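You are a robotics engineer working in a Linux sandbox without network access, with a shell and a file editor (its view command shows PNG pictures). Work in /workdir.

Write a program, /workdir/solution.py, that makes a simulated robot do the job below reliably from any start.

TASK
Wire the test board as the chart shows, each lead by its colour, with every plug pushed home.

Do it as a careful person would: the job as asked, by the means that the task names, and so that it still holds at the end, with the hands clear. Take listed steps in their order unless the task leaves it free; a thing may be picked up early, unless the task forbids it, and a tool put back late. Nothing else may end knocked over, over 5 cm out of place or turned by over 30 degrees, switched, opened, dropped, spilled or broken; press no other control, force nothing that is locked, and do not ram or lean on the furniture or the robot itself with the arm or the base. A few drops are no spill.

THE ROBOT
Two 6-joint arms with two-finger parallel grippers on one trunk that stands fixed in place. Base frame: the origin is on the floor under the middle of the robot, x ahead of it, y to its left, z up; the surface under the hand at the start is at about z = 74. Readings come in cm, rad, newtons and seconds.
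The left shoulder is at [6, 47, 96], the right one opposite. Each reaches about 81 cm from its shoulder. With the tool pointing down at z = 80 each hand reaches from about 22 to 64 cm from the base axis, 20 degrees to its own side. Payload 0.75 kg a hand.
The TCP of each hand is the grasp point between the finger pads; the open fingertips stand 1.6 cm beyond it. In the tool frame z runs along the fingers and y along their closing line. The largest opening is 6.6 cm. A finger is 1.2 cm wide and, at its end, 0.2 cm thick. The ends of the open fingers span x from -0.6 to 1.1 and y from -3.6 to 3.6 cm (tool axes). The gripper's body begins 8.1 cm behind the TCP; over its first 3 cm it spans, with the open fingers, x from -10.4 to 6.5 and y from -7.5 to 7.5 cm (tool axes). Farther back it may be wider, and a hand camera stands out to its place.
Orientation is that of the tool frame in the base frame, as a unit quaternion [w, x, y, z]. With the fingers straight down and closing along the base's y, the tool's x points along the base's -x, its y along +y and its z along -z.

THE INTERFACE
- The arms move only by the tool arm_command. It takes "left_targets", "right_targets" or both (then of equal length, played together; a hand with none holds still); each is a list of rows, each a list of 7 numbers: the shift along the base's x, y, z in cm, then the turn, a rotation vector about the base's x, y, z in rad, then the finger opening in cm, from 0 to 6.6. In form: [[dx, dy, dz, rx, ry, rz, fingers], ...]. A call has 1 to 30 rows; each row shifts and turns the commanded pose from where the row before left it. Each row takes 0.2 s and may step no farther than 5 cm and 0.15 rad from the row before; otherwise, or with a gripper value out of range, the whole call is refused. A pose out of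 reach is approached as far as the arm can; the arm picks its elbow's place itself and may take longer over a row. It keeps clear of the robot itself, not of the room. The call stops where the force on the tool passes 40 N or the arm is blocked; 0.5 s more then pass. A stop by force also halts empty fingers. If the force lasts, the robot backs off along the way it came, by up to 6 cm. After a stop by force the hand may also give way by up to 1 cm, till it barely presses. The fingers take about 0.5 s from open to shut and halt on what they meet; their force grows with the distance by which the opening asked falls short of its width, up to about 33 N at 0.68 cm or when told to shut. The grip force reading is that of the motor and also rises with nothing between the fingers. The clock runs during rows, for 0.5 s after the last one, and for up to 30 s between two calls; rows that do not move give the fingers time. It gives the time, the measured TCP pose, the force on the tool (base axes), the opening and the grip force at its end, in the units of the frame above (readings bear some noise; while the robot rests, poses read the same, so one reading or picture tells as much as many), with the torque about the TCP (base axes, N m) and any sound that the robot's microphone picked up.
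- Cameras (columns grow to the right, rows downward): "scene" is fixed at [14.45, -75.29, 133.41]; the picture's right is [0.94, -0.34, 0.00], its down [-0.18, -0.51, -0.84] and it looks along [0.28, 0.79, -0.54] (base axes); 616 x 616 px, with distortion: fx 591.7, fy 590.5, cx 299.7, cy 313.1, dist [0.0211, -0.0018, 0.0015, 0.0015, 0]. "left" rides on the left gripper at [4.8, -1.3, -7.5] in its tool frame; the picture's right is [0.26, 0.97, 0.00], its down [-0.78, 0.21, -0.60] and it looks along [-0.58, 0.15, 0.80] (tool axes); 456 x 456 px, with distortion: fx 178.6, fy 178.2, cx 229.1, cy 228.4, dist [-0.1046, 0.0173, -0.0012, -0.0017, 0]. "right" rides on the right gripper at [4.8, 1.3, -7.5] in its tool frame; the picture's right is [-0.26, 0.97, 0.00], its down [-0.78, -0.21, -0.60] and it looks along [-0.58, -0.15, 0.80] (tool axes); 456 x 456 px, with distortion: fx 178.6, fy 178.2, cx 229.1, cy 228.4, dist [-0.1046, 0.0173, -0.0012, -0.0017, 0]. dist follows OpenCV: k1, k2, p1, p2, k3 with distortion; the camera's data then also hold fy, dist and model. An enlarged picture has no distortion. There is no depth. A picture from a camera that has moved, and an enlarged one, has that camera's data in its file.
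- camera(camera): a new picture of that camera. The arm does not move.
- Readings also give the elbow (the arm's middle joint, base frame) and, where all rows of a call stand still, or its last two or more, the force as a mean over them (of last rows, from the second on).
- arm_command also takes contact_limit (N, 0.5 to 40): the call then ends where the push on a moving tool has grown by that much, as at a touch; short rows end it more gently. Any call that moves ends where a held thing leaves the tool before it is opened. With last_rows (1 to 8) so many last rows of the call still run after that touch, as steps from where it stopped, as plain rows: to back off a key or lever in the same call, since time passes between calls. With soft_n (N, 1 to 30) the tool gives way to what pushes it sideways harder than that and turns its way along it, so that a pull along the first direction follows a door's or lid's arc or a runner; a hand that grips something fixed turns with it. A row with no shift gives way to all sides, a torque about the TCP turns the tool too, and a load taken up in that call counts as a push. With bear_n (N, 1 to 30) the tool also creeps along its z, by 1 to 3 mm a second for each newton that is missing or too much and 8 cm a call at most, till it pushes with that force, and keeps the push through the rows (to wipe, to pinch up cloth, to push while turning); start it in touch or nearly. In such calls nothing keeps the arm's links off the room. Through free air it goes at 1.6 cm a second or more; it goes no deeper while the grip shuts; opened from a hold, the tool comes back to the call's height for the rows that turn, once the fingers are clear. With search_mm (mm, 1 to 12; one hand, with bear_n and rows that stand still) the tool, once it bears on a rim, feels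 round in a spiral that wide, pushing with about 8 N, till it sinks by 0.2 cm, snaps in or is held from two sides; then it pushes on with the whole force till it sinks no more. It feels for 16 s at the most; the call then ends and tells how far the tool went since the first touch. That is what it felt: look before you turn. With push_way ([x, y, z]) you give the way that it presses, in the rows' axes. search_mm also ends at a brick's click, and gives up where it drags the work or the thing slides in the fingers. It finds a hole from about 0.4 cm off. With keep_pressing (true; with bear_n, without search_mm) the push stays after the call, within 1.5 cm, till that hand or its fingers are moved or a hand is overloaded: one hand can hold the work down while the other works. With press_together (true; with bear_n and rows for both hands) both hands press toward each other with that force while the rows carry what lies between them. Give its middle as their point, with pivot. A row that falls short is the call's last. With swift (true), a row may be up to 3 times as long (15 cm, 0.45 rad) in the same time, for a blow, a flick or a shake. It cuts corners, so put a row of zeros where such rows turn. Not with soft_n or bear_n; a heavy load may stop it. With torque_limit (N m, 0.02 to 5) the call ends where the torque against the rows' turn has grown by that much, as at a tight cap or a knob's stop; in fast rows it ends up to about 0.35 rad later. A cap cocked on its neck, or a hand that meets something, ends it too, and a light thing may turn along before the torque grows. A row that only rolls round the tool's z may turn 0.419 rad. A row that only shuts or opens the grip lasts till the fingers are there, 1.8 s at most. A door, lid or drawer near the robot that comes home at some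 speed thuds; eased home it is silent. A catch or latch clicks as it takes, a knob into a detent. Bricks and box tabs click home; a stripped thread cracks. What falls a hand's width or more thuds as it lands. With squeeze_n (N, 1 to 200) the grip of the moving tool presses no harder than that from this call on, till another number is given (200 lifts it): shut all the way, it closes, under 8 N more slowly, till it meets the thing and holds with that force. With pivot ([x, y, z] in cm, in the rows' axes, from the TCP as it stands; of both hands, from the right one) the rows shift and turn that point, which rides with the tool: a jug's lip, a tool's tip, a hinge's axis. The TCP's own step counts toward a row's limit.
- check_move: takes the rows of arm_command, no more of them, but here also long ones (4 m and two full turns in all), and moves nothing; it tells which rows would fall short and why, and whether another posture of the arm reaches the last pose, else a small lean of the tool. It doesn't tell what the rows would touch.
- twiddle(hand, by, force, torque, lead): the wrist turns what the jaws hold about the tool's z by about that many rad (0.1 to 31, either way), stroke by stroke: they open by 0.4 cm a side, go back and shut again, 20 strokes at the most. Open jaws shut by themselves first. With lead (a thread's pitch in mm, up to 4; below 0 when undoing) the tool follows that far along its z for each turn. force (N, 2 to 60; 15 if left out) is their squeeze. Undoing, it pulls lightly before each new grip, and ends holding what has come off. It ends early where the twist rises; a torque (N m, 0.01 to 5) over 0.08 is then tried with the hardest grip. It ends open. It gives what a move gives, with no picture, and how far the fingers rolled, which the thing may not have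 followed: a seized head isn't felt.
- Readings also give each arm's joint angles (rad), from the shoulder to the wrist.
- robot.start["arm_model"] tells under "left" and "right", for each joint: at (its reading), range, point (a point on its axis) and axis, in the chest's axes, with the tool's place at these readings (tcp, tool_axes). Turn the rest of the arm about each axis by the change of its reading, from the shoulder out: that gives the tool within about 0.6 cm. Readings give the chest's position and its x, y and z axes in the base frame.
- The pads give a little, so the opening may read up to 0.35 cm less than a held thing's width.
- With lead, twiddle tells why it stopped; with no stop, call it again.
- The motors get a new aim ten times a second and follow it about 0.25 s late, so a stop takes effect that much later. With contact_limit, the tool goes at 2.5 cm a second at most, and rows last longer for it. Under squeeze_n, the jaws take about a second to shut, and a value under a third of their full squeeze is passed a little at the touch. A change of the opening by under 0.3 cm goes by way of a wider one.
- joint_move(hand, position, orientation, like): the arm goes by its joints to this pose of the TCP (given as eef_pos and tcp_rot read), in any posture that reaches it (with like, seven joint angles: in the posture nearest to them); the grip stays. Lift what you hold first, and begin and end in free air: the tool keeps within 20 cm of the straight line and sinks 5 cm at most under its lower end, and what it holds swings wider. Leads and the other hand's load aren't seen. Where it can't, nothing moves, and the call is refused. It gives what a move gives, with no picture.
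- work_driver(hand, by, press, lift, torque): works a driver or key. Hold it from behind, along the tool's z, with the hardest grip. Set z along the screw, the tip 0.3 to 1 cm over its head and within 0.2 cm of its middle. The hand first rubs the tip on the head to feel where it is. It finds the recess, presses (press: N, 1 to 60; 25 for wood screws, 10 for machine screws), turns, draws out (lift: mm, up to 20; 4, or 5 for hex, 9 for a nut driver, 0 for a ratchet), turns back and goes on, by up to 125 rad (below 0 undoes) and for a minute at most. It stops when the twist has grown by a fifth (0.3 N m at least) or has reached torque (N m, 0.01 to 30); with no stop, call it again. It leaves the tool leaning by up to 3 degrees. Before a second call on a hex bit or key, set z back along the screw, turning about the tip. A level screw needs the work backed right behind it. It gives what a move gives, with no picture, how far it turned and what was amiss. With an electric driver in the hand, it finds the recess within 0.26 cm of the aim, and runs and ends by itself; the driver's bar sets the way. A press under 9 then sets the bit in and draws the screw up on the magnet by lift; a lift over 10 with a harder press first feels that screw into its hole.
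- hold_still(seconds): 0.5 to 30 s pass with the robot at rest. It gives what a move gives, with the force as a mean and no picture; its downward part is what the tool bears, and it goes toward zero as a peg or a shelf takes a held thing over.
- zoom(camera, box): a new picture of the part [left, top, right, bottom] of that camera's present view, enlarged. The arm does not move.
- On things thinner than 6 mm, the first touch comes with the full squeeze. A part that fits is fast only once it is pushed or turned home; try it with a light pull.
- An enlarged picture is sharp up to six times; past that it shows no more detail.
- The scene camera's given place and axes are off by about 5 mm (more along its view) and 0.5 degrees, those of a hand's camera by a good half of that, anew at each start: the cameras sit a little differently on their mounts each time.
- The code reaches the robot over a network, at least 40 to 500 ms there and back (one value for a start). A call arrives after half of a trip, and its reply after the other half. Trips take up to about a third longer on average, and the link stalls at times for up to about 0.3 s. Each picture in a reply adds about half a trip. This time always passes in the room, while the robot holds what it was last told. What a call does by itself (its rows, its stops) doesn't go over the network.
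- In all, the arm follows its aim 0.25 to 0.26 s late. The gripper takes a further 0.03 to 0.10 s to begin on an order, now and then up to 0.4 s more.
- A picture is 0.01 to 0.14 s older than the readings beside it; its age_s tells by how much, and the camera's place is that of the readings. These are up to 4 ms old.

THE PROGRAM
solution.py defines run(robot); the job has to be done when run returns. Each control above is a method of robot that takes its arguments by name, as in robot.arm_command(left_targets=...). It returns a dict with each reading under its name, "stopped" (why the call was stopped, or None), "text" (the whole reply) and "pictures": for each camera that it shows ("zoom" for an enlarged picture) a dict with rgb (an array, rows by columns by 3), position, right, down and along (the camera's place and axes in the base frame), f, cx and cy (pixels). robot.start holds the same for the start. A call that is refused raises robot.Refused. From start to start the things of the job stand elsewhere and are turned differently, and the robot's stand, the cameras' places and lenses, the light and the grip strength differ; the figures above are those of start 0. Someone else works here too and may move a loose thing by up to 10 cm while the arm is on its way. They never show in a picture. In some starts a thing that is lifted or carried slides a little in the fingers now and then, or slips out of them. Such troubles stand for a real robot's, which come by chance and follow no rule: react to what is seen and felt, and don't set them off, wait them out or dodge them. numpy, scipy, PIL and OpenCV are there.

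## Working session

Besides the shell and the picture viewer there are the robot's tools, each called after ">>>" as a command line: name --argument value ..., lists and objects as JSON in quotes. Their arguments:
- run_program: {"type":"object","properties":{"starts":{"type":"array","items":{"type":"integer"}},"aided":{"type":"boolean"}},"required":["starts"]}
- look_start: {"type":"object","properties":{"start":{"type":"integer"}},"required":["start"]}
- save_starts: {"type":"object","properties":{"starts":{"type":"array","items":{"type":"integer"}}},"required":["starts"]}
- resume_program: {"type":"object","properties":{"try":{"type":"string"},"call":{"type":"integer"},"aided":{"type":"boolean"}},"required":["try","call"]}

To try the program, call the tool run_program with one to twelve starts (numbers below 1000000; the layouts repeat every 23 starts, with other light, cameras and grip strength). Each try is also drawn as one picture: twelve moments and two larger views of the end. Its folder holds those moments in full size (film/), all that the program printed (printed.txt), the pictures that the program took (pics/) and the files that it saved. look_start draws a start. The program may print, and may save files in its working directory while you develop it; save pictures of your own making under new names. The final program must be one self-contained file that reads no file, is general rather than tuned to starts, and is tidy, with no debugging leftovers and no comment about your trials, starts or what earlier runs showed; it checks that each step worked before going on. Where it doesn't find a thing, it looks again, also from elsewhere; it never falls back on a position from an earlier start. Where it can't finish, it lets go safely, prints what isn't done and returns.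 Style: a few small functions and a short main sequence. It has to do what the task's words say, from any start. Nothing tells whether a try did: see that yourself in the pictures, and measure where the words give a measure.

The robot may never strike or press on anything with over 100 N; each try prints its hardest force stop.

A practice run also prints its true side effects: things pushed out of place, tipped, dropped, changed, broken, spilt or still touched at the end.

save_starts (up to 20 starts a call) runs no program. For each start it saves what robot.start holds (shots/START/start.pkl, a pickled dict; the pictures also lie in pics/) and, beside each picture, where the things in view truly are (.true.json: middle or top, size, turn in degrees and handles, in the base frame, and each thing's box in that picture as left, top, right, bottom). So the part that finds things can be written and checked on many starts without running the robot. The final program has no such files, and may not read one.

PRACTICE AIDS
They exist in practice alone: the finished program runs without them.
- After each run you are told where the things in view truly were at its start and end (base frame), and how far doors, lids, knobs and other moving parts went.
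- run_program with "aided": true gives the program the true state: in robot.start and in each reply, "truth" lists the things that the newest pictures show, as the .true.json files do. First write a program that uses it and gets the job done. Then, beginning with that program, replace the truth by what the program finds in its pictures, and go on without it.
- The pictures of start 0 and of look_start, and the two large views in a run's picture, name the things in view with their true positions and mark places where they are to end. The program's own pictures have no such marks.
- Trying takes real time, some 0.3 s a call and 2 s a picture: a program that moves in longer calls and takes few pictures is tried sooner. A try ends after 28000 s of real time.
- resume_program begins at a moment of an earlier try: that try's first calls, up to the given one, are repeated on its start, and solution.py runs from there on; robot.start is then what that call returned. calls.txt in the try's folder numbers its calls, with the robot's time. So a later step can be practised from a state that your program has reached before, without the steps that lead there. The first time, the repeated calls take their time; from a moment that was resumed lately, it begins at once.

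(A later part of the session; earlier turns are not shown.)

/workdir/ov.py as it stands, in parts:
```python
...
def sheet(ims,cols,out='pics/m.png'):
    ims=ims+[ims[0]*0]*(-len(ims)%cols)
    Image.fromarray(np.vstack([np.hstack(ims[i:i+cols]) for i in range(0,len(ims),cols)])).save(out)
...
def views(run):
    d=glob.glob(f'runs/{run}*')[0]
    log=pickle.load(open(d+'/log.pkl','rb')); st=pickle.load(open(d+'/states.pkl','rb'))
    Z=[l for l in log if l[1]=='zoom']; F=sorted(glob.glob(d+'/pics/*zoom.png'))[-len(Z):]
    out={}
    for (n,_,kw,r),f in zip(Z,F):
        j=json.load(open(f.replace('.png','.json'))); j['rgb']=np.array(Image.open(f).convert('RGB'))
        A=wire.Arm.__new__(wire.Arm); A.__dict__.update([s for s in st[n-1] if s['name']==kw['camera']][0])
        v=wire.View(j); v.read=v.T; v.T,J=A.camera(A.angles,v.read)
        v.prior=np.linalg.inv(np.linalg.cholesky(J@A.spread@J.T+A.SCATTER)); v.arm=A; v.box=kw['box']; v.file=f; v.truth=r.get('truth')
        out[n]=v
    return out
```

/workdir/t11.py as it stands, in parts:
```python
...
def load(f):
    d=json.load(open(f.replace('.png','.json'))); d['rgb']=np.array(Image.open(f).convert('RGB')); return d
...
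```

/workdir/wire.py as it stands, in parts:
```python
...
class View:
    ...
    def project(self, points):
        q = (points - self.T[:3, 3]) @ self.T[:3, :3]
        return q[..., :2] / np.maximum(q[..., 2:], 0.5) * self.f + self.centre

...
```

View /workdir/runs/016_start3/film.png

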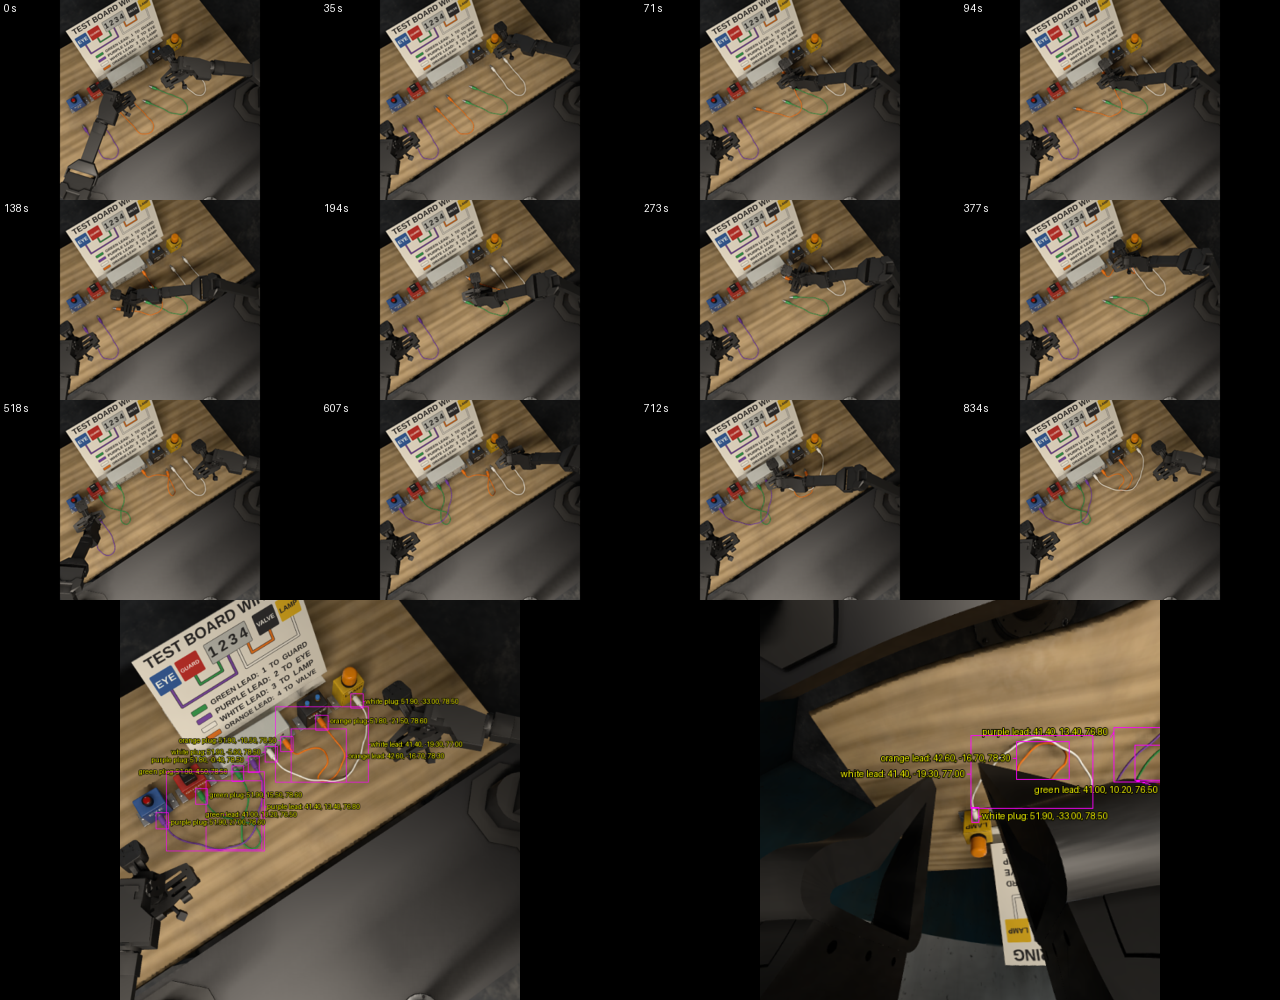

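```bash
cd /workdir; grep -v -E "creep|sight| push " runs/016_start3/notes.txt | cut -c1-200 | head -150
```

```text
[36|41|62] found orange -8.875 6.25 10 1.74
[36|41|62] survey right orange [[-9.3, 6.2, 10]] T [(42.8, 11.5, 74.7, 11, 90), (44.3, 3.0, 74.7, 11, 90)]
[36|41|62] chosen [-9.27  6.18] 4 0.0
[38|45|66] found orange -8.393923101204884 6.180540728933228 10 1.75
[40|47|69] lying 0.76 [-0.59 -0.11  0.25  0.01 -0.06  0.82] [-9.38  6.    1.  ] T [(42.8, 11.5, 74.7, 11, 90), (44.3, 3.0, 74.7, 11, 90)]
[42|49|72] lying 0.82 [ 0.  0.  0.  0. -0. -0.] [-9.38  6.    1.  ] T [(42.8, 11.5, 74.7, 11, 90), (44.3, 3.0, 74.7, 11, 90)]
[45|54|77] gripped 1.33 [ 0.29  0.15  0.04  0.17 -0.24  0.25]
[47|55|82] held 0.53 [ 0.33 -0.14  1.46] 37.4 T [(42.8, 11.5, 74.7, 11, 90), (42.7, 2.2, 78.7, 11, 89)]
[47|55|82] insert 4 0 22.02377788629281
[50|60|93] held 0.51 [ 0.3  -0.11  1.45] 37.5 T [(42.8, 11.3, 74.7, 32, 90), (47.5, -10.3, 78.7, 3, 97)]
[50|60|93] hole 0.6 [-0.15  0.11  0.02]
[52|62|97] held 0.51 [ 0.29 -0.1   1.44] 37.6 T [(42.9, 11.3, 74.7, 37, 90), (48.3, -10.5, 78.7, 3, 98)]
[52|62|97] hole 0.19 [-0.41 -0.28 -0.67]
[54|63|102] held 0.51 [ 0.28 -0.11  1.44] 37.6 T [(42.9, 11.3, 74.7, 37, 90), (48.9, -10.3, 78.8, 3, 98)]
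[54|63|102] hole 0.17 [-0.32 -0.04 -0.46]
[57|68|114] tip [ 0.09 -0.03 -0.14] [0. 0. 0.] T [(42.9, 11.2, 74.7, 40, 90), (50.8, -10.4, 78.6, 4, 98)]
[63|76|126] pushed False [ 0.16 -0.05 -0.33] T [(42.9, 11.2, 74.7, 40, 90), (50.9, -10.5, 78.5, 3, 98)]
[67|81|141] held 0.49 [ 0.41 -0.11  1.49] 38.0 T [(42.9, 11.2, 74.7, 44, 90), (47.1, -10.5, 78.6, 4, 99)]
[67|81|141] hole 0.71 [-0.23  0.09  0.07]
[69|82|146] held 0.48 [ 0.44 -0.1   1.52] 38.0 T [(42.9, 11.2, 74.7, 44, 90), (48.6, -10.1, 79.8, 3, 100)]
[69|82|146] hole 0.17 [-0.15  0.03  0.36]
[71|84|151] held 0.51 [ 0.42 -0.12  1.49] 38.1 T [(42.9, 11.2, 74.7, 44, 90), (49.4, -10.2, 79.5, 4, 100)]
[71|84|151] hole 0.15 [-0.17 -0.04  0.32]
[74|90|162] tip [ 0.07  0.13 -0.23] [ 0.16 -0.01 -0.05] T [(42.9, 11.2, 74.7, 44, 90), (50.8, -10.3, 78.6, 4, 100)]
[80|97|175] pushed False [ 0.2   0.03 -0.55] T [(42.9, 11.2, 74.7, 44, 90), (50.9, -10.4, 78.3, 3, 102)]
[84|102|188] held 0.49 [ 0.42 -0.09  1.44] 36.6 T [(42.9, 11.2, 74.7, 45, 90), (47.1, -10.5, 78.9, 4, 103)]
[84|102|188] hole 0.38 [-0.2   0.04  0.13]
[86|104|193] held 0.49 [ 0.43 -0.09  1.41] 36.6 T [(42.9, 11.2, 74.7, 45, 90), (48.6, -10.1, 80.0, 4, 102)]
[86|104|193] hole 0.25 [-0.17 -0.2   0.39]
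[88|106|199] held 0.49 [ 0.45 -0.08  1.44] 36.6 T [(42.9, 11.2, 74.7, 45, 90), (49.4, -10.3, 79.4, 4, 102)]
[88|106|199] hole 0.19 [-0.22 -0.08  0.21]
[91|111|208] tip [ 0.05 -0.05 -0.15] [ 0.2  -0.01  0.07] T [(42.9, 11.2, 74.7, 45, 90), (50.8, -10.5, 78.7, 4, 101)]
[101|124|230]   call 101 right {} F [-1.9, -0.4, 3.0] gap 0.0 stopped in row 8 (right hand): the held thing left the tool; the commanded pose is now the measured one []
[101|124|230] TROUBLE the right arm stopped: stopped in row 8 (right hand): the held thing left the tool; the commanded pose is now the measured one
[106|131|241] found orange -10.375 14.125 45 1.24
[106|131|241] survey right orange [[-10.7, 13.8, 45]] T [(42.9, 11.1, 74.7, 48, 90), (51.3, -10.5, 78.2, 2, 97)]
[106|131|241] chosen [-10.66  13.84] 4 0.0
[108|135|246] found orange -10.032842712474618 14.342157287525382 50 1.7
[110|138|250] lying 0.91 [-0.14 -0.34  0.23  0.04 -0.03 -1.58] [-10.43  13.69   0.98] T [(42.9, 11.1, 74.7, 48, 90), (51.3, -10.5, 78.2, 2, 97)]
[112|139|253] lying 0.95 [-0.03 -0.04  0.02  0.01 -0.01 -0.  ] [-10.46  13.65   1.  ] T [(42.9, 11.1, 74.7, 48, 90), (51.3, -10.5, 78.2, 2, 97)]
[115|144|259] gripped 1.38 [ 0.13  0.05 -0.07  0.23 -0.12 -0.37]
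[117|146|265] held 0.77 [ 0.05 -0.07  1.18] 29.5 T [(41.9, 10.6, 78.9, 48, 89), (51.3, -10.5, 78.2, 2, 97)]
[117|146|265] insert 4 0 28.35967584595426
[120|151|278] held 0.74 [ 0.14 -0.06  1.21] 28.2 T [(47.3, -10.2, 78.7, 0, 91), (51.3, -10.4, 77.9, 0, 104)]
[120|151|278] hole 0.21 [-0.27 -0.12 -0.62]
[122|153|284] held 0.72 [ 0.13 -0.05  1.12] 25.4 T [(48.0, -10.1, 78.5, -1, 93), (51.4, -10.4, 77.7, -1, 109)]
[122|153|284] hole 0.54 [-0.01  0.12  0.07]
[124|154|290] held 0.63 [ 0.11 -0.01  1.04] 22.0 T [(49.3, -10.2, 78.8, 1, 94), (51.4, -10.5, 77.6, 1, 112)]
[124|154|290] hole 0.52 [-0.1   0.15  0.13]
[127|160|302] tip [ 0.21 -0.21 -0.03] [0. 0. 0.] T [(50.9, -10.7, 78.9, 0, 112), (51.4, -10.5, 77.5, 3, 113)]
[134|169|323]   call 134 right {} F [1.9, 4.3, 1.6] gap 1.36 stopped in row 6 (right hand): the force on the tool passed its limit at 40 N (the readings are from after the stop); the commanded pose is
[134|169|323] TROUBLE the right arm stopped: stopped in row 6 (right hand): the force on the tool passed its limit at 40 N (the readings are from after the stop); the commanded pose is now the measure
[144|186|372] found orange -5.75 -9.0 25 1.74
[144|186|372] found orange -11.5 -8.125 -20 1.71
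[144|186|372] survey right orange [[-6.1, -9.2, 25], [-11.9, -8.0, -20]] T [(41.8, -11.2, 75.0, -10, 101), (47.5, -12.0, 74.8, 29, 93)]
[144|186|372] chosen [-11.88  -7.99] 4 0.0
[146|190|376] found orange -10.750877048314365 -8.363191942669733 -20 1.73
[146|190|376] found orange -10.000877048314365 -10.738191942669733 45 1.25
[146|190|376] found orange -13.000877048314365 -7.238191942669733 150 1.17
[146|190|376] found orange -6.750877048314365 -9.238191942669733 -180 1.13
[148|192|379] lying 0.49 [-0.86  0.42  0.41 -0.08 -0.23 -2.58] [-11.99  -7.81   1.16] T [(41.8, -11.2, 75.0, -10, 101), (47.5, -12.0, 74.8, 29, 93)]
[150|194|383] lying 0.49 [-0.34  0.27  0.49 -0.27 -0.64 -0.05] [-12.33  -7.54   1.65] T [(41.8, -11.2, 75.0, -10, 101), (47.5, -12.0, 74.8, 29, 93)]
[153|198|389] gripped 0.0 [-0.08  0.3  -0.06 -0.05  0.11 -0.02]
[153|198|389] TROUBLE the fingers did not close on the orange plug alone
[158|206|401] found orange -5.875 -9.0 25 1.73
[158|206|401] found orange -10.75 -7.75 -10 1.67
[158|206|401] survey right orange [[-6.2, -9.2, 25], [-11.1, -7.7, -10]] T [(42.7, -10.8, 75.1, -3, 103), (47.5, -12.0, 74.8, 29, 93)]
[158|206|402] chosen [-11.14  -7.68] 4 0.0
[160|210|406] found orange -9.893923101204884 -7.805540728933227 -15 1.76
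[160|210|406] found orange -6.393923101204884 -9.555540728933227 15 1.16
[160|210|406] found orange -12.393923101204884 -7.055540728933227 155 1.14
[162|212|409] lying 0.45 [-0.89  0.2   0.4  -0.08 -0.29 -2.83] [-11.17  -7.5    1.14] T [(42.7, -10.8, 75.1, -3, 103), (47.5, -12.0, 74.8, 29, 93)]
[164|214|412] lying 0.46 [-0.47  0.32  0.59 -0.17 -0.52  0.21] [-11.64  -7.18   1.73] T [(42.7, -10.8, 75.1, -3, 103), (47.5, -12.0, 74.8, 29, 93)]
[167|219|417] gripped 0.0 [-0.12  0.29  0.05  0.38  0.15  0.51]
[167|219|417] TROUBLE the fingers did not close on the orange plug alone
[172|226|428] found orange -10.5 -8.0 -15 1.74
[172|226|428] found orange -5.75 -9.0 25 1.74
[172|226|428] survey right orange [[-10.9, -7.9, -15], [-6.1, -9.2, 25]] T [(42.8, -11.0, 74.8, -17, 90), (47.5, -12.0, 74.8, 29, 93)]
[172|226|428] chosen [-10.89  -7.9 ] 4 0.0
[174|230|433] found orange -10.136370330515625 -7.896472381958992 -15 1.75
[174|230|433] found orange -6.136370330515625 -8.896472381958992 25 1.32
[176|233|437] lying 0.92 [-0.47  0.18  0.31 -0.05 -0.2  -2.38] [-11.    -7.61   1.05] T [(42.8, -11.0, 74.8, -17, 90), (47.5, -12.0, 74.8, 29, 93)]
[178|234|440] lying 0.95 [ 0.02  0.01  0.03 -0.03 -0.09  0.05] [-10.97  -7.6    1.08] T [(42.8, -11.0, 74.8, -17, 90), (47.5, -12.0, 74.8, 29, 93)]
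[181|240|446] gripped 1.34 [ 0.2   0.05 -0.02  0.23 -0.03 -0.26]
[183|241|451] held 0.62 [ 0.19 -0.02  1.28] 29.7 T [(42.0, -11.3, 80.4, -16, 91), (47.6, -12.2, 74.8, 26, 90)]
[183|241|451] insert 4 0 28.81339098888054
[186|245|462] held 0.69 [ 0.11 -0.03  1.34] 30.2 T [(47.7, -10.6, 78.3, 1, 90), (47.8, -12.5, 74.7, 38, 90)]
[186|245|462] hole 0.79 [-0.    0.13  0.06]
[188|247|466] held 0.68 [ 0.12 -0.02  1.35] 29.5 T [(48.6, -10.4, 78.5, 0, 90), (47.8, -12.5, 74.7, 47, 90)]
[188|247|466] hole 0.96 [-0.12  0.15  0.08]
[190|248|470] held 0.75 [ 0.06 -0.02  1.37] 29.4 T [(49.0, -10.5, 78.5, 0, 90), (47.8, -12.5, 74.7, 66, 90)]
[190|248|470] hole 0.69 [-0.1   0.15  0.11]
[193|253|481] tip [ 0.13  0.02 -0.02] [0. 0. 0.] T [(50.9, -10.5, 78.5, -1, 89), (47.9, -12.4, 74.7, 185, 90)]
[199|260|497]   call 199 right {} F [-24.1, -5.8, 2.9] gap 1.34 None ['heard: snap']
[200|262|499] pushed True [ 1.09 -0.   -0.05] T [(51.9, -10.5, 78.5, -1, 89), (48.9, -10.6, 74.7, 202, 90)]
[205|269|510] found orange -4.375 -7.75 35 1.65
[205|269|510] found orange -3.0 -8.625 80 1.44
[205|269|510] found orange -6.625 -20.875 -100 1.42
[205|269|510] found orange -8.5 -24.0 35 1.35
[205|269|510] survey right orange [[-4.7, -8.0, 35], [-3.1, -9.0, 80], [-6.6, -20.5, -100], [-8.8, -24.2, 35]] T [(51.9, -10.5, 78.5, 0, 90), (48.9, -10.6, 74.7, 203, 90)]
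[205|269|510] chosen [-4.7  -7.98] VALVE 0.375
[207|274|515] found orange -4.202660817715596 -7.4794305745404195 30 1.75
[207|274|515] found orange 0.7973391822844036 -6.4794305745404195 95 1.53
[207|274|515] found orange 0.7973391822844036 -5.1044305745404195 90 1.11
[209|276|522] lying 0.87 [-0.11 -0.05  0.08  0.23 -0.41  3.14] [-4.66 -7.73  0.82] T [(51.9, -10.5, 78.5, 0, 90), (48.9, -10.6, 74.7, 37, 90)]
[211|277|527] lying 0.89 [ 0.01 -0.03 -0.    0.23 -0.35  1.07] [-4.65 -7.76  0.82] T [(51.9, -10.5, 78.5, 0, 90), (48.9, -10.6, 74.7, 41, 90)]
[214|283|538] gripped 1.36 [ 0.17  0.07 -0.01  0.23 -0.16 -0.05]
[216|284|544] held 0.7 [ 0.2  -0.03  1.16] 29.4 T [(51.9, -10.5, 78.5, -1, 89), (44.6, -11.0, 80.4, 26, 89)]
[216|284|544] insert VALVE 0 16.036790510235104
[219|290|560] held 0.68 [ 0.26 -0.01  1.12] 27.1 T [(51.9, -10.6, 78.5, 1, 90), (47.5, -21.5, 78.4, 129, 92)]
[219|290|560] hole 0.68 [-0.17  0.17  0.02]
[221|292|565] held 0.74 [ 0.29 -0.02  1.08] 27.1 T [(51.9, -10.6, 78.5, 1, 90), (48.4, -21.5, 78.5, 174, 90)]
[221|292|566] hole 0.77 [-0.24  0.16  0.08]
[223|293|571] held 0.72 [ 0.24 -0.03  1.11] 27.0 T [(51.9, -10.6, 78.5, 1, 90), (49.0, -21.4, 78.5, 169, 90)]
[223|293|571] hole 0.66 [-0.22  0.17  0.08]
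[226|298|583] tip [ 0.11 -0.02 -0.04] [0. 0. 0.] T [(51.9, -10.6, 78.5, 1, 90), (50.9, -21.5, 78.5, 203, 89)]
[235|308|610] pushed False [ 0.94 -0.01 -0.1 ] T [(51.9, -10.6, 78.5, 1, 90), (51.7, -21.5, 78.5, 208, 89)]
[239|314|627] held 0.76 [ 0.24 -0.    1.04] 24.4 T [(51.9, -10.6, 78.5, 1, 90), (46.9, -21.6, 78.9, 101, 93)]
[239|314|628] hole 0.62 [-0.24  0.16  0.09]
[241|316|635] held 0.76 [ 0.25 -0.06  1.03] 24.6 T [(51.9, -10.6, 78.5, 1, 90), (48.7, -21.1, 79.8, 139, 92)]
[241|316|635] hole 0.18 [-0.4  -0.11 -0.38]
[243|318|641] held 0.75 [ 0.22 -0.03  1.06] 24.3 T [(51.9, -10.6, 78.5, 1, 90), (49.0, -21.4, 78.6, 156, 90)]
[243|318|641] hole 0.69 [-0.18  0.17  0.11]
[246|323|653] tip [ 0.12 -0.07 -0.05] [0. 0. 0.] T [(51.9, -10.6, 78.5, 1, 90), (50.9, -21.5, 78.5, 240, 89)]
[257|336|689] pushed False [ 1.13 -0.01  0.06] T [(51.9, -10.6, 78.5, 1, 90), (51.7, -21.5, 78.6, 264, 87)]
[261|341|706] held 0.75 [0.36 0.   0.98] 23.9 T [(51.9, -10.6, 78.5, 1, 90), (46.9, -21.5, 79.1, 18, 90)]
[261|341|706] hole 0.76 [-0.21  0.17  0.11]
[263|343|712] held 0.78 [ 0.4  -0.06  0.99] 24.8 T [(51.9, -10.6, 78.5, 1, 90), (48.5, -21.1, 79.8, 149, 90)]
[263|343|712] hole 0.27 [-0.21  0.12  0.13]
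[265|345|718] held 0.77 [ 0.4  -0.02  0.97] 24.5 T [(51.9, -10.6, 78.5, 1, 90), (49.0, -21.5, 78.7, -3, 90)]
[265|345|718] hole 0.65 [-0.23  0.18  0.14]
[268|350|728] tip [0.07 0.04 0.1 ] [0.   0.   0.13] T [(51.9, -10.6, 78.5, 1, 90), (50.8, -21.4, 78.8, -33, 90)]
[279|363|764] pushed False [1.17 0.03 0.03] T [(51.9, -10.6, 78.5, 1, 90), (51.7, -21.4, 78.7, 269, 85)]
[283|368|780] held 0.78 [ 0.59 -0.02  0.89] 25.2 T [(51.9, -10.6, 78.5, 1, 90), (47.0, -21.3, 79.4, 193, 90)]
[283|368|780] hole 0.8 [-0.27  0.17  0.12]
[285|370|785] held 0.78 [ 0.57 -0.04  0.88] 25.2 T [(51.9, -10.6, 78.5, 1, 90), (48.3, -21.3, 79.1, 162, 90)]
[285|370|785] hole 0.66 [-0.26  0.17  0.12]
[287|372|790] held 0.77 [ 0.62 -0.03  0.84] 25.3 T [(51.9, -10.6, 78.5, 1, 90), (49.1, -21.4, 78.4, 157, 90)]
[287|372|791] hole 0.79 [-0.26  0.17  0.12]
[290|376|803] tip [ 0.12 -0.03 -0.1 ] [ 0.    0.   -0.13] T [(51.9, -10.6, 78.5, 1, 90), (50.9, -21.5, 78.5, -79, 90)]
[300|388|836] pushed False [ 0.95 -0.03 -0.12] T [(51.9, -10.6, 78.5, 2, 90), (51.6, -21.5, 78.5, 251, 89)]
[302|392|847] TROUBLE the plug does not go into VALVE
[313|410|885] found green -16.75 -0.875 35 1.76
[313|410|885] found green -16.5 -5.875 55 1.75
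[313|410|885] survey left green [[-17.1, -1.1, 35], [-16.7, -6.2, 55]] T [(37.5, -3.6, 74.7, 34, 90), (37.6, -8.3, 74.7, 57, 90)]
[313|410|886] chosen [-17.08  -1.1 ] 1 0.0
[315|414|891] found green -15.827660817715596 -0.2294305745404186 35 1.75
[315|414|891] found green -15.952660817715596 -4.979430574540419 55 1.64
[317|417|894] lying 0.98 [-0.11 -0.06 -0.01  0.   -0.   -1.03] [-16.27  -0.52   0.74] T [(37.5, -3.6, 74.7, 34, 90), (37.6, -8.3, 74.7, 57, 90)]
[319|418|897] lying 0.99 [ 0.    0.01 -0.04  0.01 -0.02 -0.01] [-16.27  -0.51   0.7 ] T [(37.5, -3.6, 74.7, 34, 90), (37.6, -8.3, 74.7, 57, 90)]
```

```bash
cd /workdir; grep -v -E "creep|sight| push |found" runs/016_start3/notes.txt | sed 's/ T \[.*//' | cut -c1-150 | sed -n '116,260p'; grep -E " push " runs/016_start3/notes.txt | awk '{split($1,a,"|"); n=substr(a[1],2); if(n!=p+1) printf "\n%s: ",n; p=n; printf "%s/%s%s ",$3,$4,$5}'
```

```text
[302|392|847] TROUBLE the plug does not go into VALVE
[313|410|885] survey left green [[-17.1, -1.1, 35], [-16.7, -6.2, 55]]
[313|410|886] chosen [-17.08  -1.1 ] 1 0.0
[317|417|894] lying 0.98 [-0.11 -0.06 -0.01  0.   -0.   -1.03] [-16.27  -0.52   0.74]
[319|418|897] lying 0.99 [ 0.    0.01 -0.04  0.01 -0.02 -0.01] [-16.27  -0.51   0.7 ]
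[322|423|903] gripped 1.4 [-0.1  -0.18  0.19 -0.14 -0.01 -0.42]
[324|424|908] held 0.83 [-0.13 -0.05  1.54] 23.3
[324|424|908] insert 1 0 14.979762213197763
[327|429|919] held 0.81 [-0.08 -0.06  1.59] 23.2
[327|429|919] hole 1.0 [-0.08  0.1   0.04]
[329|431|923] held 0.81 [-0.09 -0.04  1.57] 23.2
[329|431|923] hole 1.0 [-0.12  0.11  0.08]
[331|432|928] held 0.81 [-0.09 -0.05  1.59] 22.8
[331|432|928] hole 0.94 [-0.14  0.09  0.11]
[334|438|938] tip [ 0.08 -0.02 -0.02] [0. 0. 0.]
[339|444|951]   call 339 left {} F [-20.8, 10.6, -2.3] gap 1.39 None ['heard: snap']
[340|446|955] pushed True [ 1.05 -0.01 -0.02]
[345|453|964] survey left green [[-12.3, -5.6, -30]]
[345|453|964] chosen [-12.35  -5.55] GUARD 0.0
[349|459|972] lying 0.9 [-0.17  0.06 -0.03  0.18  0.38 -3.6 ] [-12.13  -5.57   0.71]
[351|461|975] lying 0.88 [ 0.  0.  0.  0.  0. -0.] [-12.13  -5.57   0.71]
[354|466|980] gripped 1.35 [ 0.14 -0.01  0.07  0.21  0.09  0.05]
[356|467|985] held 0.86 [ 0.11 -0.08  1.44] 27.1
[356|467|985] insert GUARD 0 21.567845554647118
[359|473|997] held 0.83 [ 0.09 -0.07  1.59] 24.9
[359|473|997] hole 0.94 [-0.04  0.12  0.22]
[361|475|1002] held 0.82 [ 0.07 -0.04  1.57] 25.3
[361|475|1002] hole 0.86 [-0.02  0.13  0.22]
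[363|476|1007] held 0.84 [ 0.06 -0.06  1.56] 25.0
[363|476|1007] hole 0.76 [0.   0.1  0.26]
[366|482|1016] tip [ 0.11  0.   -0.02] [0. 0. 0.]
[373|490|1029]   call 373 left {} F [-25.5, 6.6, 1.8] gap 1.35 None ['heard: snap']
[374|492|1032] pushed True [ 1.04 -0.01 -0.01]
[379|499|1042] survey left purple [[-11.3, 33.7, 5], [-11.0, 25.1, 0]]
[379|499|1042] chosen [-11.27  33.72] EYE 0.0625
[383|506|1050] lying 0.97 [-0.55 -0.15  0.29  0.01 -0.16 -3.46] [-10.35  33.78   1.03]
[385|507|1052] lying 0.97 [-0.05 -0.01  0.04 -0.    0.04 -0.04] [-10.4   33.76   1.07]
[388|512|1057] gripped 1.4 [ 0.05 -0.27  0.22 -0.16 -0.15 -0.52]
[390|514|1062] held 0.75 [-0.24 -0.05  1.71] 29.6
[390|514|1062] insert EYE 10 16.805504585809242
[393|518|1073] held 0.78 [-0.26 -0.04  1.77] 29.1
[393|518|1073] hole 1.0 [0.05 0.16 0.35]
[395|520|1077] held 0.76 [-0.26 -0.02  1.74] 29.6
[395|520|1077] hole 0.85 [0.05 0.16 0.35]
[397|521|1081] held 0.77 [-0.3  -0.04  1.77] 29.3
[397|521|1081] hole 0.77 [0.12 0.15 0.34]
[400|526|1090] tip [0.05 0.04 0.01] [0. 0. 0.]
[407|533|1104]   call 407 left {} F [-21.0, 1.0, 3.6] gap 1.37 None ['heard: snap']
[408|534|1106] pushed True [1.12 0.01 0.06]
[413|542|1115] survey left purple [[-8.8, 23.4, 0]]
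[413|542|1115] chosen [-8.78 23.38] 2 0.0
[417|548|1124] lying 0.97 [-0.63 -0.09  0.22  0.   -0.03 -4.01] [-8.05 23.53  0.97]
[419|550|1126] lying 0.96 [-0.03 -0.02  0.    0.01  0.08  0.06] [-8.08 23.51  0.97]
[422|555|1132] gripped 1.37 [-0.1  -0.34  0.26 -0.4  -0.16 -0.22]
[424|556|1136] held 0.82 [-0.28 -0.06  1.75] 29.3
[424|556|1136] insert 2 -10 15.394965244941258
[427|561|1149] held 0.66 [-0.29 -0.1   1.77] 29.4
[427|561|1149] hole 1.0 [-0.06  0.1   0.02]
[429|563|1154] held 0.59 [-0.25 -0.11  1.76] 29.5
[429|563|1154] hole 1.0 [-0.09  0.09  0.04]
[431|564|1159] held 0.67 [-0.31 -0.07  1.75] 28.8
[431|564|1159] hole 0.81 [-0.13  0.09  0.07]
[434|570|1171] tip [ 0.09 -0.01 -0.03] [0. 0. 0.]
[439|577|1184]   call 439 left {} F [-16.8, 6.1, 0.4] gap 1.37 None ['heard: snap']
[440|579|1187] pushed True [1.01 0.03 0.04]
[446|589|1201] survey right white [[-7.9, -31.4, 5], [-8.3, -22.7, 5], [-10.4, -31.5, 0], [-10.8, -22.9, 0]]
[446|589|1201] chosen [ -7.9  -31.41] LAMP 0.125
[450|597|1209] lying 0.88 [ 0.27  0.09  0.19 -0.05  0.56 -0.98] [ -7.78 -30.86   0.94]
[452|598|1213] lying 0.93 [-0.02 -0.01  0.01 -0.07  0.93 -0.24] [ -7.8  -30.87   0.95]
[455|604|1218] gripped 1.35 [ 0.23  0.02  0.07  0.08 -0.68  0.22]
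[457|605|1223] held 0.7 [0.2  0.03 1.19] 24.5
[457|605|1223] insert LAMP -10 18.701691758933265
[460|609|1234] held 0.7 [0.22 0.01 1.17] 24.6
[460|609|1234] hole 0.62 [-0.2   0.28  0.04]
[462|611|1238] held 0.67 [0.28 0.03 1.16] 25.4
[462|611|1238] hole 0.8 [-0.26  0.31  0.05]
[464|612|1241] held 0.64 [0.28 0.06 1.13] 25.5
[464|612|1242] hole 0.77 [-0.25  0.32  0.06]
[467|617|1251] tip [ 0.03 -0.01 -0.09] [0. 0. 0.]
[473|623|1262]   call 473 right {} F [-17.2, -2.6, 0.4] gap 1.34 None ['heard: snap']
[474|624|1264] pushed True [ 0.91 -0.01  0.15]
[479|632|1274] survey right white [[-8.2, -22.5, 0], [-10.6, -22.4, 0], [-11.3, -33.3, 5], [-9.1, -33.3, 5]]
[479|632|1274] chosen [-10.65 -22.38] 3 0.0
[481|636|1279] TROUBLE the white plug has moved
[486|643|1289] survey right white [[-8.0, -22.5, 0], [-10.5, -22.4, 0], [-7.8, -33.2, 0], [-13.0, -33.6, -175], [-10.9, -33.3, 5]]
[486|643|1289] chosen [-10.53 -22.38] 3 0.0
[488|647|1294] TROUBLE the white plug has moved
[493|654|1307] survey right white [[-8.2, -22.5, 0], [-10.6, -22.4, 0], [-10.8, -33.3, 5], [-13.2, -33.6, -175]]
[493|654|1307] chosen [-10.65 -22.38] 3 0.0
[495|658|1313] TROUBLE the white plug has moved
[500|664|1322] survey right white [[-8.2, -22.5, 0], [-10.6, -22.4, 0], [-12.4, -33.4, 5], [-15.1, -33.7, 10], [-11.0, -33.3, 5]]
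[500|664|1322] chosen [-10.65 -22.38] 3 0.0
[502|668|1328] TROUBLE the white plug has moved
[507|675|1338] survey right white [[-8.2, -22.5, 0], [-7.5, -33.2, 0], [-10.6, -22.4, 0], [-12.0, -33.4, 5], [-14.6, -33.7, -170]]
[507|675|1338] chosen [ -8.15 -22.5 ] 3 0.0
[511|682|1349] lying 0.89 [-0.17  0.01  0.22  0.    0.69 -0.19] [ -8.22 -22.12   0.96]
[513|683|1354] lying 0.87 [-0.01  0.    0.    0.    0.88 -0.26] [ -8.23 -22.12   0.96]
[516|689|1369] gripped 1.37 [ 0.26  0.14  0.05  0.61 -0.57  0.19]
[518|690|1376] held 0.64 [0.23 0.02 1.19] 30.8
[518|690|1376] insert 3 0 26.773410383912108
[521|696|1392] held 0.53 [0.28 0.05 1.22] 30.8
[521|696|1392] hole 0.69 [-0.05  0.15  0.1 ]
[523|698|1397] held 0.55 [0.26 0.04 1.24] 30.4
[523|698|1397] hole 1.0 [-0.05  0.15  0.1 ]
[525|699|1448] held 0.57 [0.24 0.03 1.29] 30.0
[525|699|1448] hole 0.73 [-0.14  0.17  0.14]
[528|704|1461] tip [0.02 0.07 0.07] [0. 0. 0.]
[533|710|1475]   call 533 right {} F [-23.4, -9.0, 3.2] gap 1.36 None ['heard: snap']
[534|712|1477] pushed True [ 0.95 -0.01 -0.09]
[540|724|1490] seated purple 0.83 [-0.19 -0.04 -0.07 -0.01  0.86 -0.18]
[543|727|1494] seated green 0.76 [-0.   -0.02 -0.13 -0.01  0.77 -0.37]
[546|731|1498] seated green 0.75 [ 0.01 -0.01 -0.14  0.   -0.14 -0.38]
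[549|734|1502] seated purple 0.43 [-0.16  0.13 -0.01 -0.01 -0.01 -2.7 ]
[553|743|1511] seated white 0.72 [-0.14 -0.12  0.18  0.   -0.11  1.49]
[556|746|1515] seated orange 0.65 [-0.04 -0.09 -0.1   0.   -0.26  0.7 ]
[559|751|1522] seated white 0.68 [ 0.01 -0.07 -0.01 -0.01  0.29  0.86]
[562|755|1528] survey right orange [[-8.1, -18.1, -10], [-11.5, -8.6, 95]]
[562|755|1528] chosen [ -8.14 -18.06] VALVE 0.0
[566|761|1536] lying 0.9 [-0.28  0.13  0.18  0.05  0.27 -2.53] [ -8.32 -17.73   0.92]
[568|763|1540] lying 0.86 [-0.05  0.13  0.04  0.11  0.5  -0.17] [ -8.37 -17.61   0.96]
[571|768|1555] gripped 1.35 [ 0.2   0.13  0.01  0.36 -0.25  0.28]
[573|770|1561] held 0.7 [ 0.08 -0.04  1.36] 29.3
[573|770|1561] insert VALVE 0 16.211063449428988
[576|774|1573] held 0.72 [ 0.05 -0.03  1.45] 29.0
[576|774|1573] hole 0.71 [-0.22  0.16  0.02]
[578|776|1578] held 0.72 [ 0.05 -0.    1.43] 29.4
[578|776|1578] hole 0.75 [-0.25  0.18  0.07]
[580|777|1582] held 0.73 [ 0.01 -0.01  1.39] 29.2
[580|777|1583] hole 0.6 [-0.25  0.17  0.09]
[583|782|1594] tip [ 0.13 -0.   -0.04] [0. 0. 0.]
[589|788|1608]   call 589 right {} F [-14.5, 1.4, 1.2] gap 1.36 None ['heard: snap']
[590|790|1610] pushed True [ 1.16 -0.07  0.19]
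[596|800|1624] seated purple 0.8 [-0.17 -0.06 -0.07 -0.01  1.   -0.2 ]
[599|804|1629] seated green 0.82 [ 0.03 -0.   -0.13 -0.01  0.77 -0.4 ]
[602|808|1634] seated green 0.72 [ 0.03 -0.02 -0.15  0.   -0.09 -0.35]
[605|811|1639] seated purple 0.34 [-0.21  0.16  0.   -0.01 -0.23 -2.16]
[609|820|1649] seated white 0.71 [-0.12 -0.1   0.18  0.    0.03  1.45]
[612|823|1653] seated orange 0.71 [-0.03 -0.1  -0.1   0.   -0.27  0.5 ]
[615|826|1658] seated orange 0.59 [ 0.07 -0.05 -0.41  0.    1.06  0.77]
[618|830|1663] seated white 0.77 [ 0.03 -0.04  0.01 -0.01  0.15  0.9 ]

58: 0.02/1.2 0.03/4.8 0.06/8.9 0.09/10.6 0.12/14.2 
75: 0.01/-0.4 0.06/4.1 0.08/7.1 0.1/6.8 0.15/11.1 
92: 0.03/1.8 0.06/7.4 0.08/8.0 0.16/8.7 0.19/13.7 0.29/17.1 0.41/17.5 0.54/18.0 1.67/7.6 
128: 0.07/1.5 0.1/0.8 0.14/1.4 0.24/7.8 0.49/4.5 1.11/10.5 
194: 0.08/-0.2 0.3/-3.0 0.39/5.6 0.54/9.8 0.78/7.0 0.99/14.9snap 
227: 0.06/0.9 0.21/3.0 0.39/3.8 0.53/10.6 0.67/12.4 0.73/18.8 0.78/19.8 0.84/24.2 
247: 0.05/2.0 0.23/-1.4 0.34/5.2 0.5/8.2 0.6/10.2 0.67/16.3 0.72/15.1 0.77/21.9 0.84/20.8 0.98/25.3 
269: 0.01/-0.1 0.04/2.5 0.23/1.2 0.48/3.6 0.66/6.4 0.8/14.9 0.84/16.8 0.9/19.6 1.04/20.5 1.12/27.3 
291: 0.09/-0.5 0.24/-1.5 0.4/3.5 0.54/7.5 0.63/12.2 0.66/16.0 0.71/16.7 0.77/18.4 0.86/24.5 
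335: 0.11/-3.4 0.19/5.2 0.44/-1.5 0.57/11.4 0.96/12.7snap 
367: 0.07/-3.0 0.17/3.3 0.25/3.4 0.43/6.2 0.59/11.1 0.77/9.1 1.01/17.4snap 
401: 0.09/-0.9 0.22/3.8 0.41/1.4 0.54/10.0 0.61/8.9 0.86/9.5 1.11/13.8snap 
435: 0.12/-2.1 0.25/1.7 0.45/-1.0 0.57/11.1 0.96/6.6snap 
468: 0.09/-2.2 0.21/-1.9 0.32/4.7 0.4/6.9 0.52/10.8 0.86/7.8snap 
529: 0.09/0.3 0.3/2.4 0.47/3.2 0.65/8.1 0.97/14.2snap 
584: 0.05/3.3 0.19/4.8 0.42/5.4 0.56/10.4 0.65/14.5 1.01/9.7snap 
```

```bash
cd /workdir; cat > sh.py <<'E'
import sys,pickle,glob,numpy as np,ov
from ov import *
run=sys.argv[1]; calls=[int(a) for a in sys.argv[2].split(',')]; cols=int(sys.argv[3]) if len(sys.argv)>3 else 4; k=float(sys.argv[4]) if len(sys.argv)>4 else 0.85
V=views(run); ev=pickle.load(open(glob.glob(f'runs/{run}*')[0]+'/ev.pkl','rb')); ims=[]
for n in calls:
    n=max(m for m in V if m<=n); v=V[n]
    im=cv2.resize(np.clip(255*(v.rgb/255.)**0.7,0,255).astype(np.uint8),None,fx=k,fy=k)
    P=lambda p:tuple(((p+.5)*k*16-8).astype(int).tolist())
    for kind,m,a in ev:
        if m==n and len(a)==4:
            for p in a[0].project(a[1]): cv2.circle(im,P(p),12,(0,255,255) if kind=='plugfit' else (255,255,0),-1,cv2.LINE_AA,4)
    im=np.ascontiguousarray(im[::-1,::-1]); cv2.putText(im,str(n),(3,14),0,0.5,(255,255,255),1); ims.append(im)
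sheet(ims,cols)
E
python3 sh.py 016 40,47,50,54,146,148,150,205,207,209,219,223
```

```text
(no output)
```

View /workdir/pics/m.png

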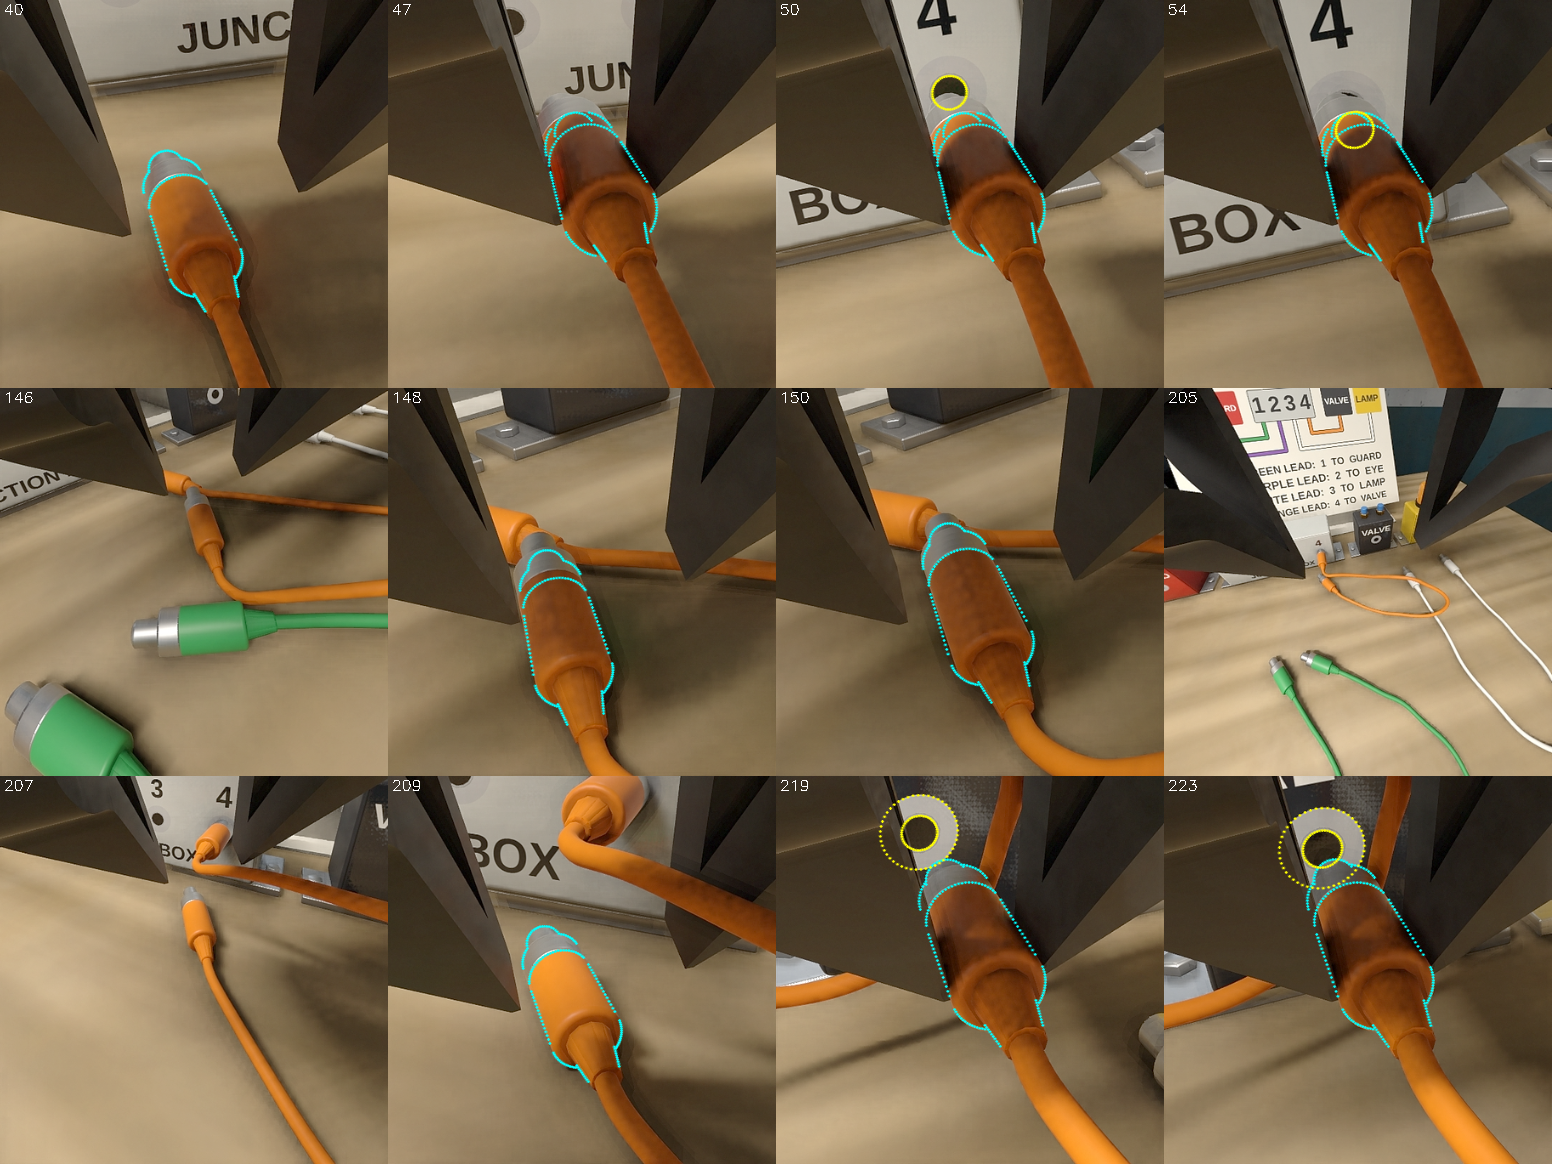

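```bash
cd /workdir; grep "found white" runs/016_start3/notes.txt | cut -c1-70 | awk '{printf "%s %.1f %.1f %s %s | ", $1,$4,$5,$6,$7} END {print ""}'; python3 sh.py 016 446,479,481,486,523,549,605,553,615,429,390,462
```

```text
[446|589|1201] -7.5 -31.4 5 1.71 | [446|589|1201] -7.9 -22.6 5 1.7 | [446|589|1201] -10.0 -31.5 0 1.13 | [446|589|1201] -10.4 -22.9 0 1.13 | [448|594|1206] -7.6 -30.9 5 1. | [479|632|1274] -7.8 -22.5 0 1.72 | [479|632|1274] -10.2 -22.4 0 1.12 | [479|632|1274] -10.9 -33.2 5 1.11 | [479|632|1274] -8.8 -33.2 5 1.1 | [481|636|1279] -7.4 -22.2 0 1.63 | [481|636|1279] -9.9 -22.1 -180 1.12 | [486|643|1289] -7.6 -22.5 0 1.72 | [486|643|1289] -10.1 -22.4 0 1.15 | [486|643|1289] -7.4 -33.2 0 1.14 | [486|643|1289] -13.4 -33.6 -175 1.11 | [486|643|1289] -10.5 -33.2 5 1.1 | [488|647|1294] -7.4 -22.1 0 1.63 | [493|654|1307] -7.8 -22.5 0 1.74 | [493|654|1307] -10.2 -22.4 0 1.13 | [493|654|1307] -10.4 -33.2 5 1.11 | [493|654|1307] -13.6 -33.6 -175 1.1 | [495|658|1313] -7.4 -22.1 0 1.62 | [495|658|1313] -9.9 -22.2 -180 1.11 | [500|664|1322] -7.8 -22.5 0 1.72 | [500|664|1322] -10.2 -22.4 0 1.15 | [500|664|1322] -12.0 -33.4 5 1.12 | [500|664|1322] -14.8 -33.6 10 1.11 | [500|664|1322] -10.6 -33.2 5 1.11 | [502|668|1328] -7.5 -22.1 0 1.63 | [502|668|1328] -6.1 -22.2 0 1.11 | [507|675|1338] -7.8 -22.5 0 1.71 | [507|675|1338] -7.1 -33.2 0 1.19 | [507|675|1338] -10.2 -22.4 0 1.13 | [507|675|1338] -11.6 -33.4 5 1.11 | [507|675|1338] -15.0 -33.8 -170 1.11 | [509|679|1343] -7.7 -22.1 0 1.6 | 
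```

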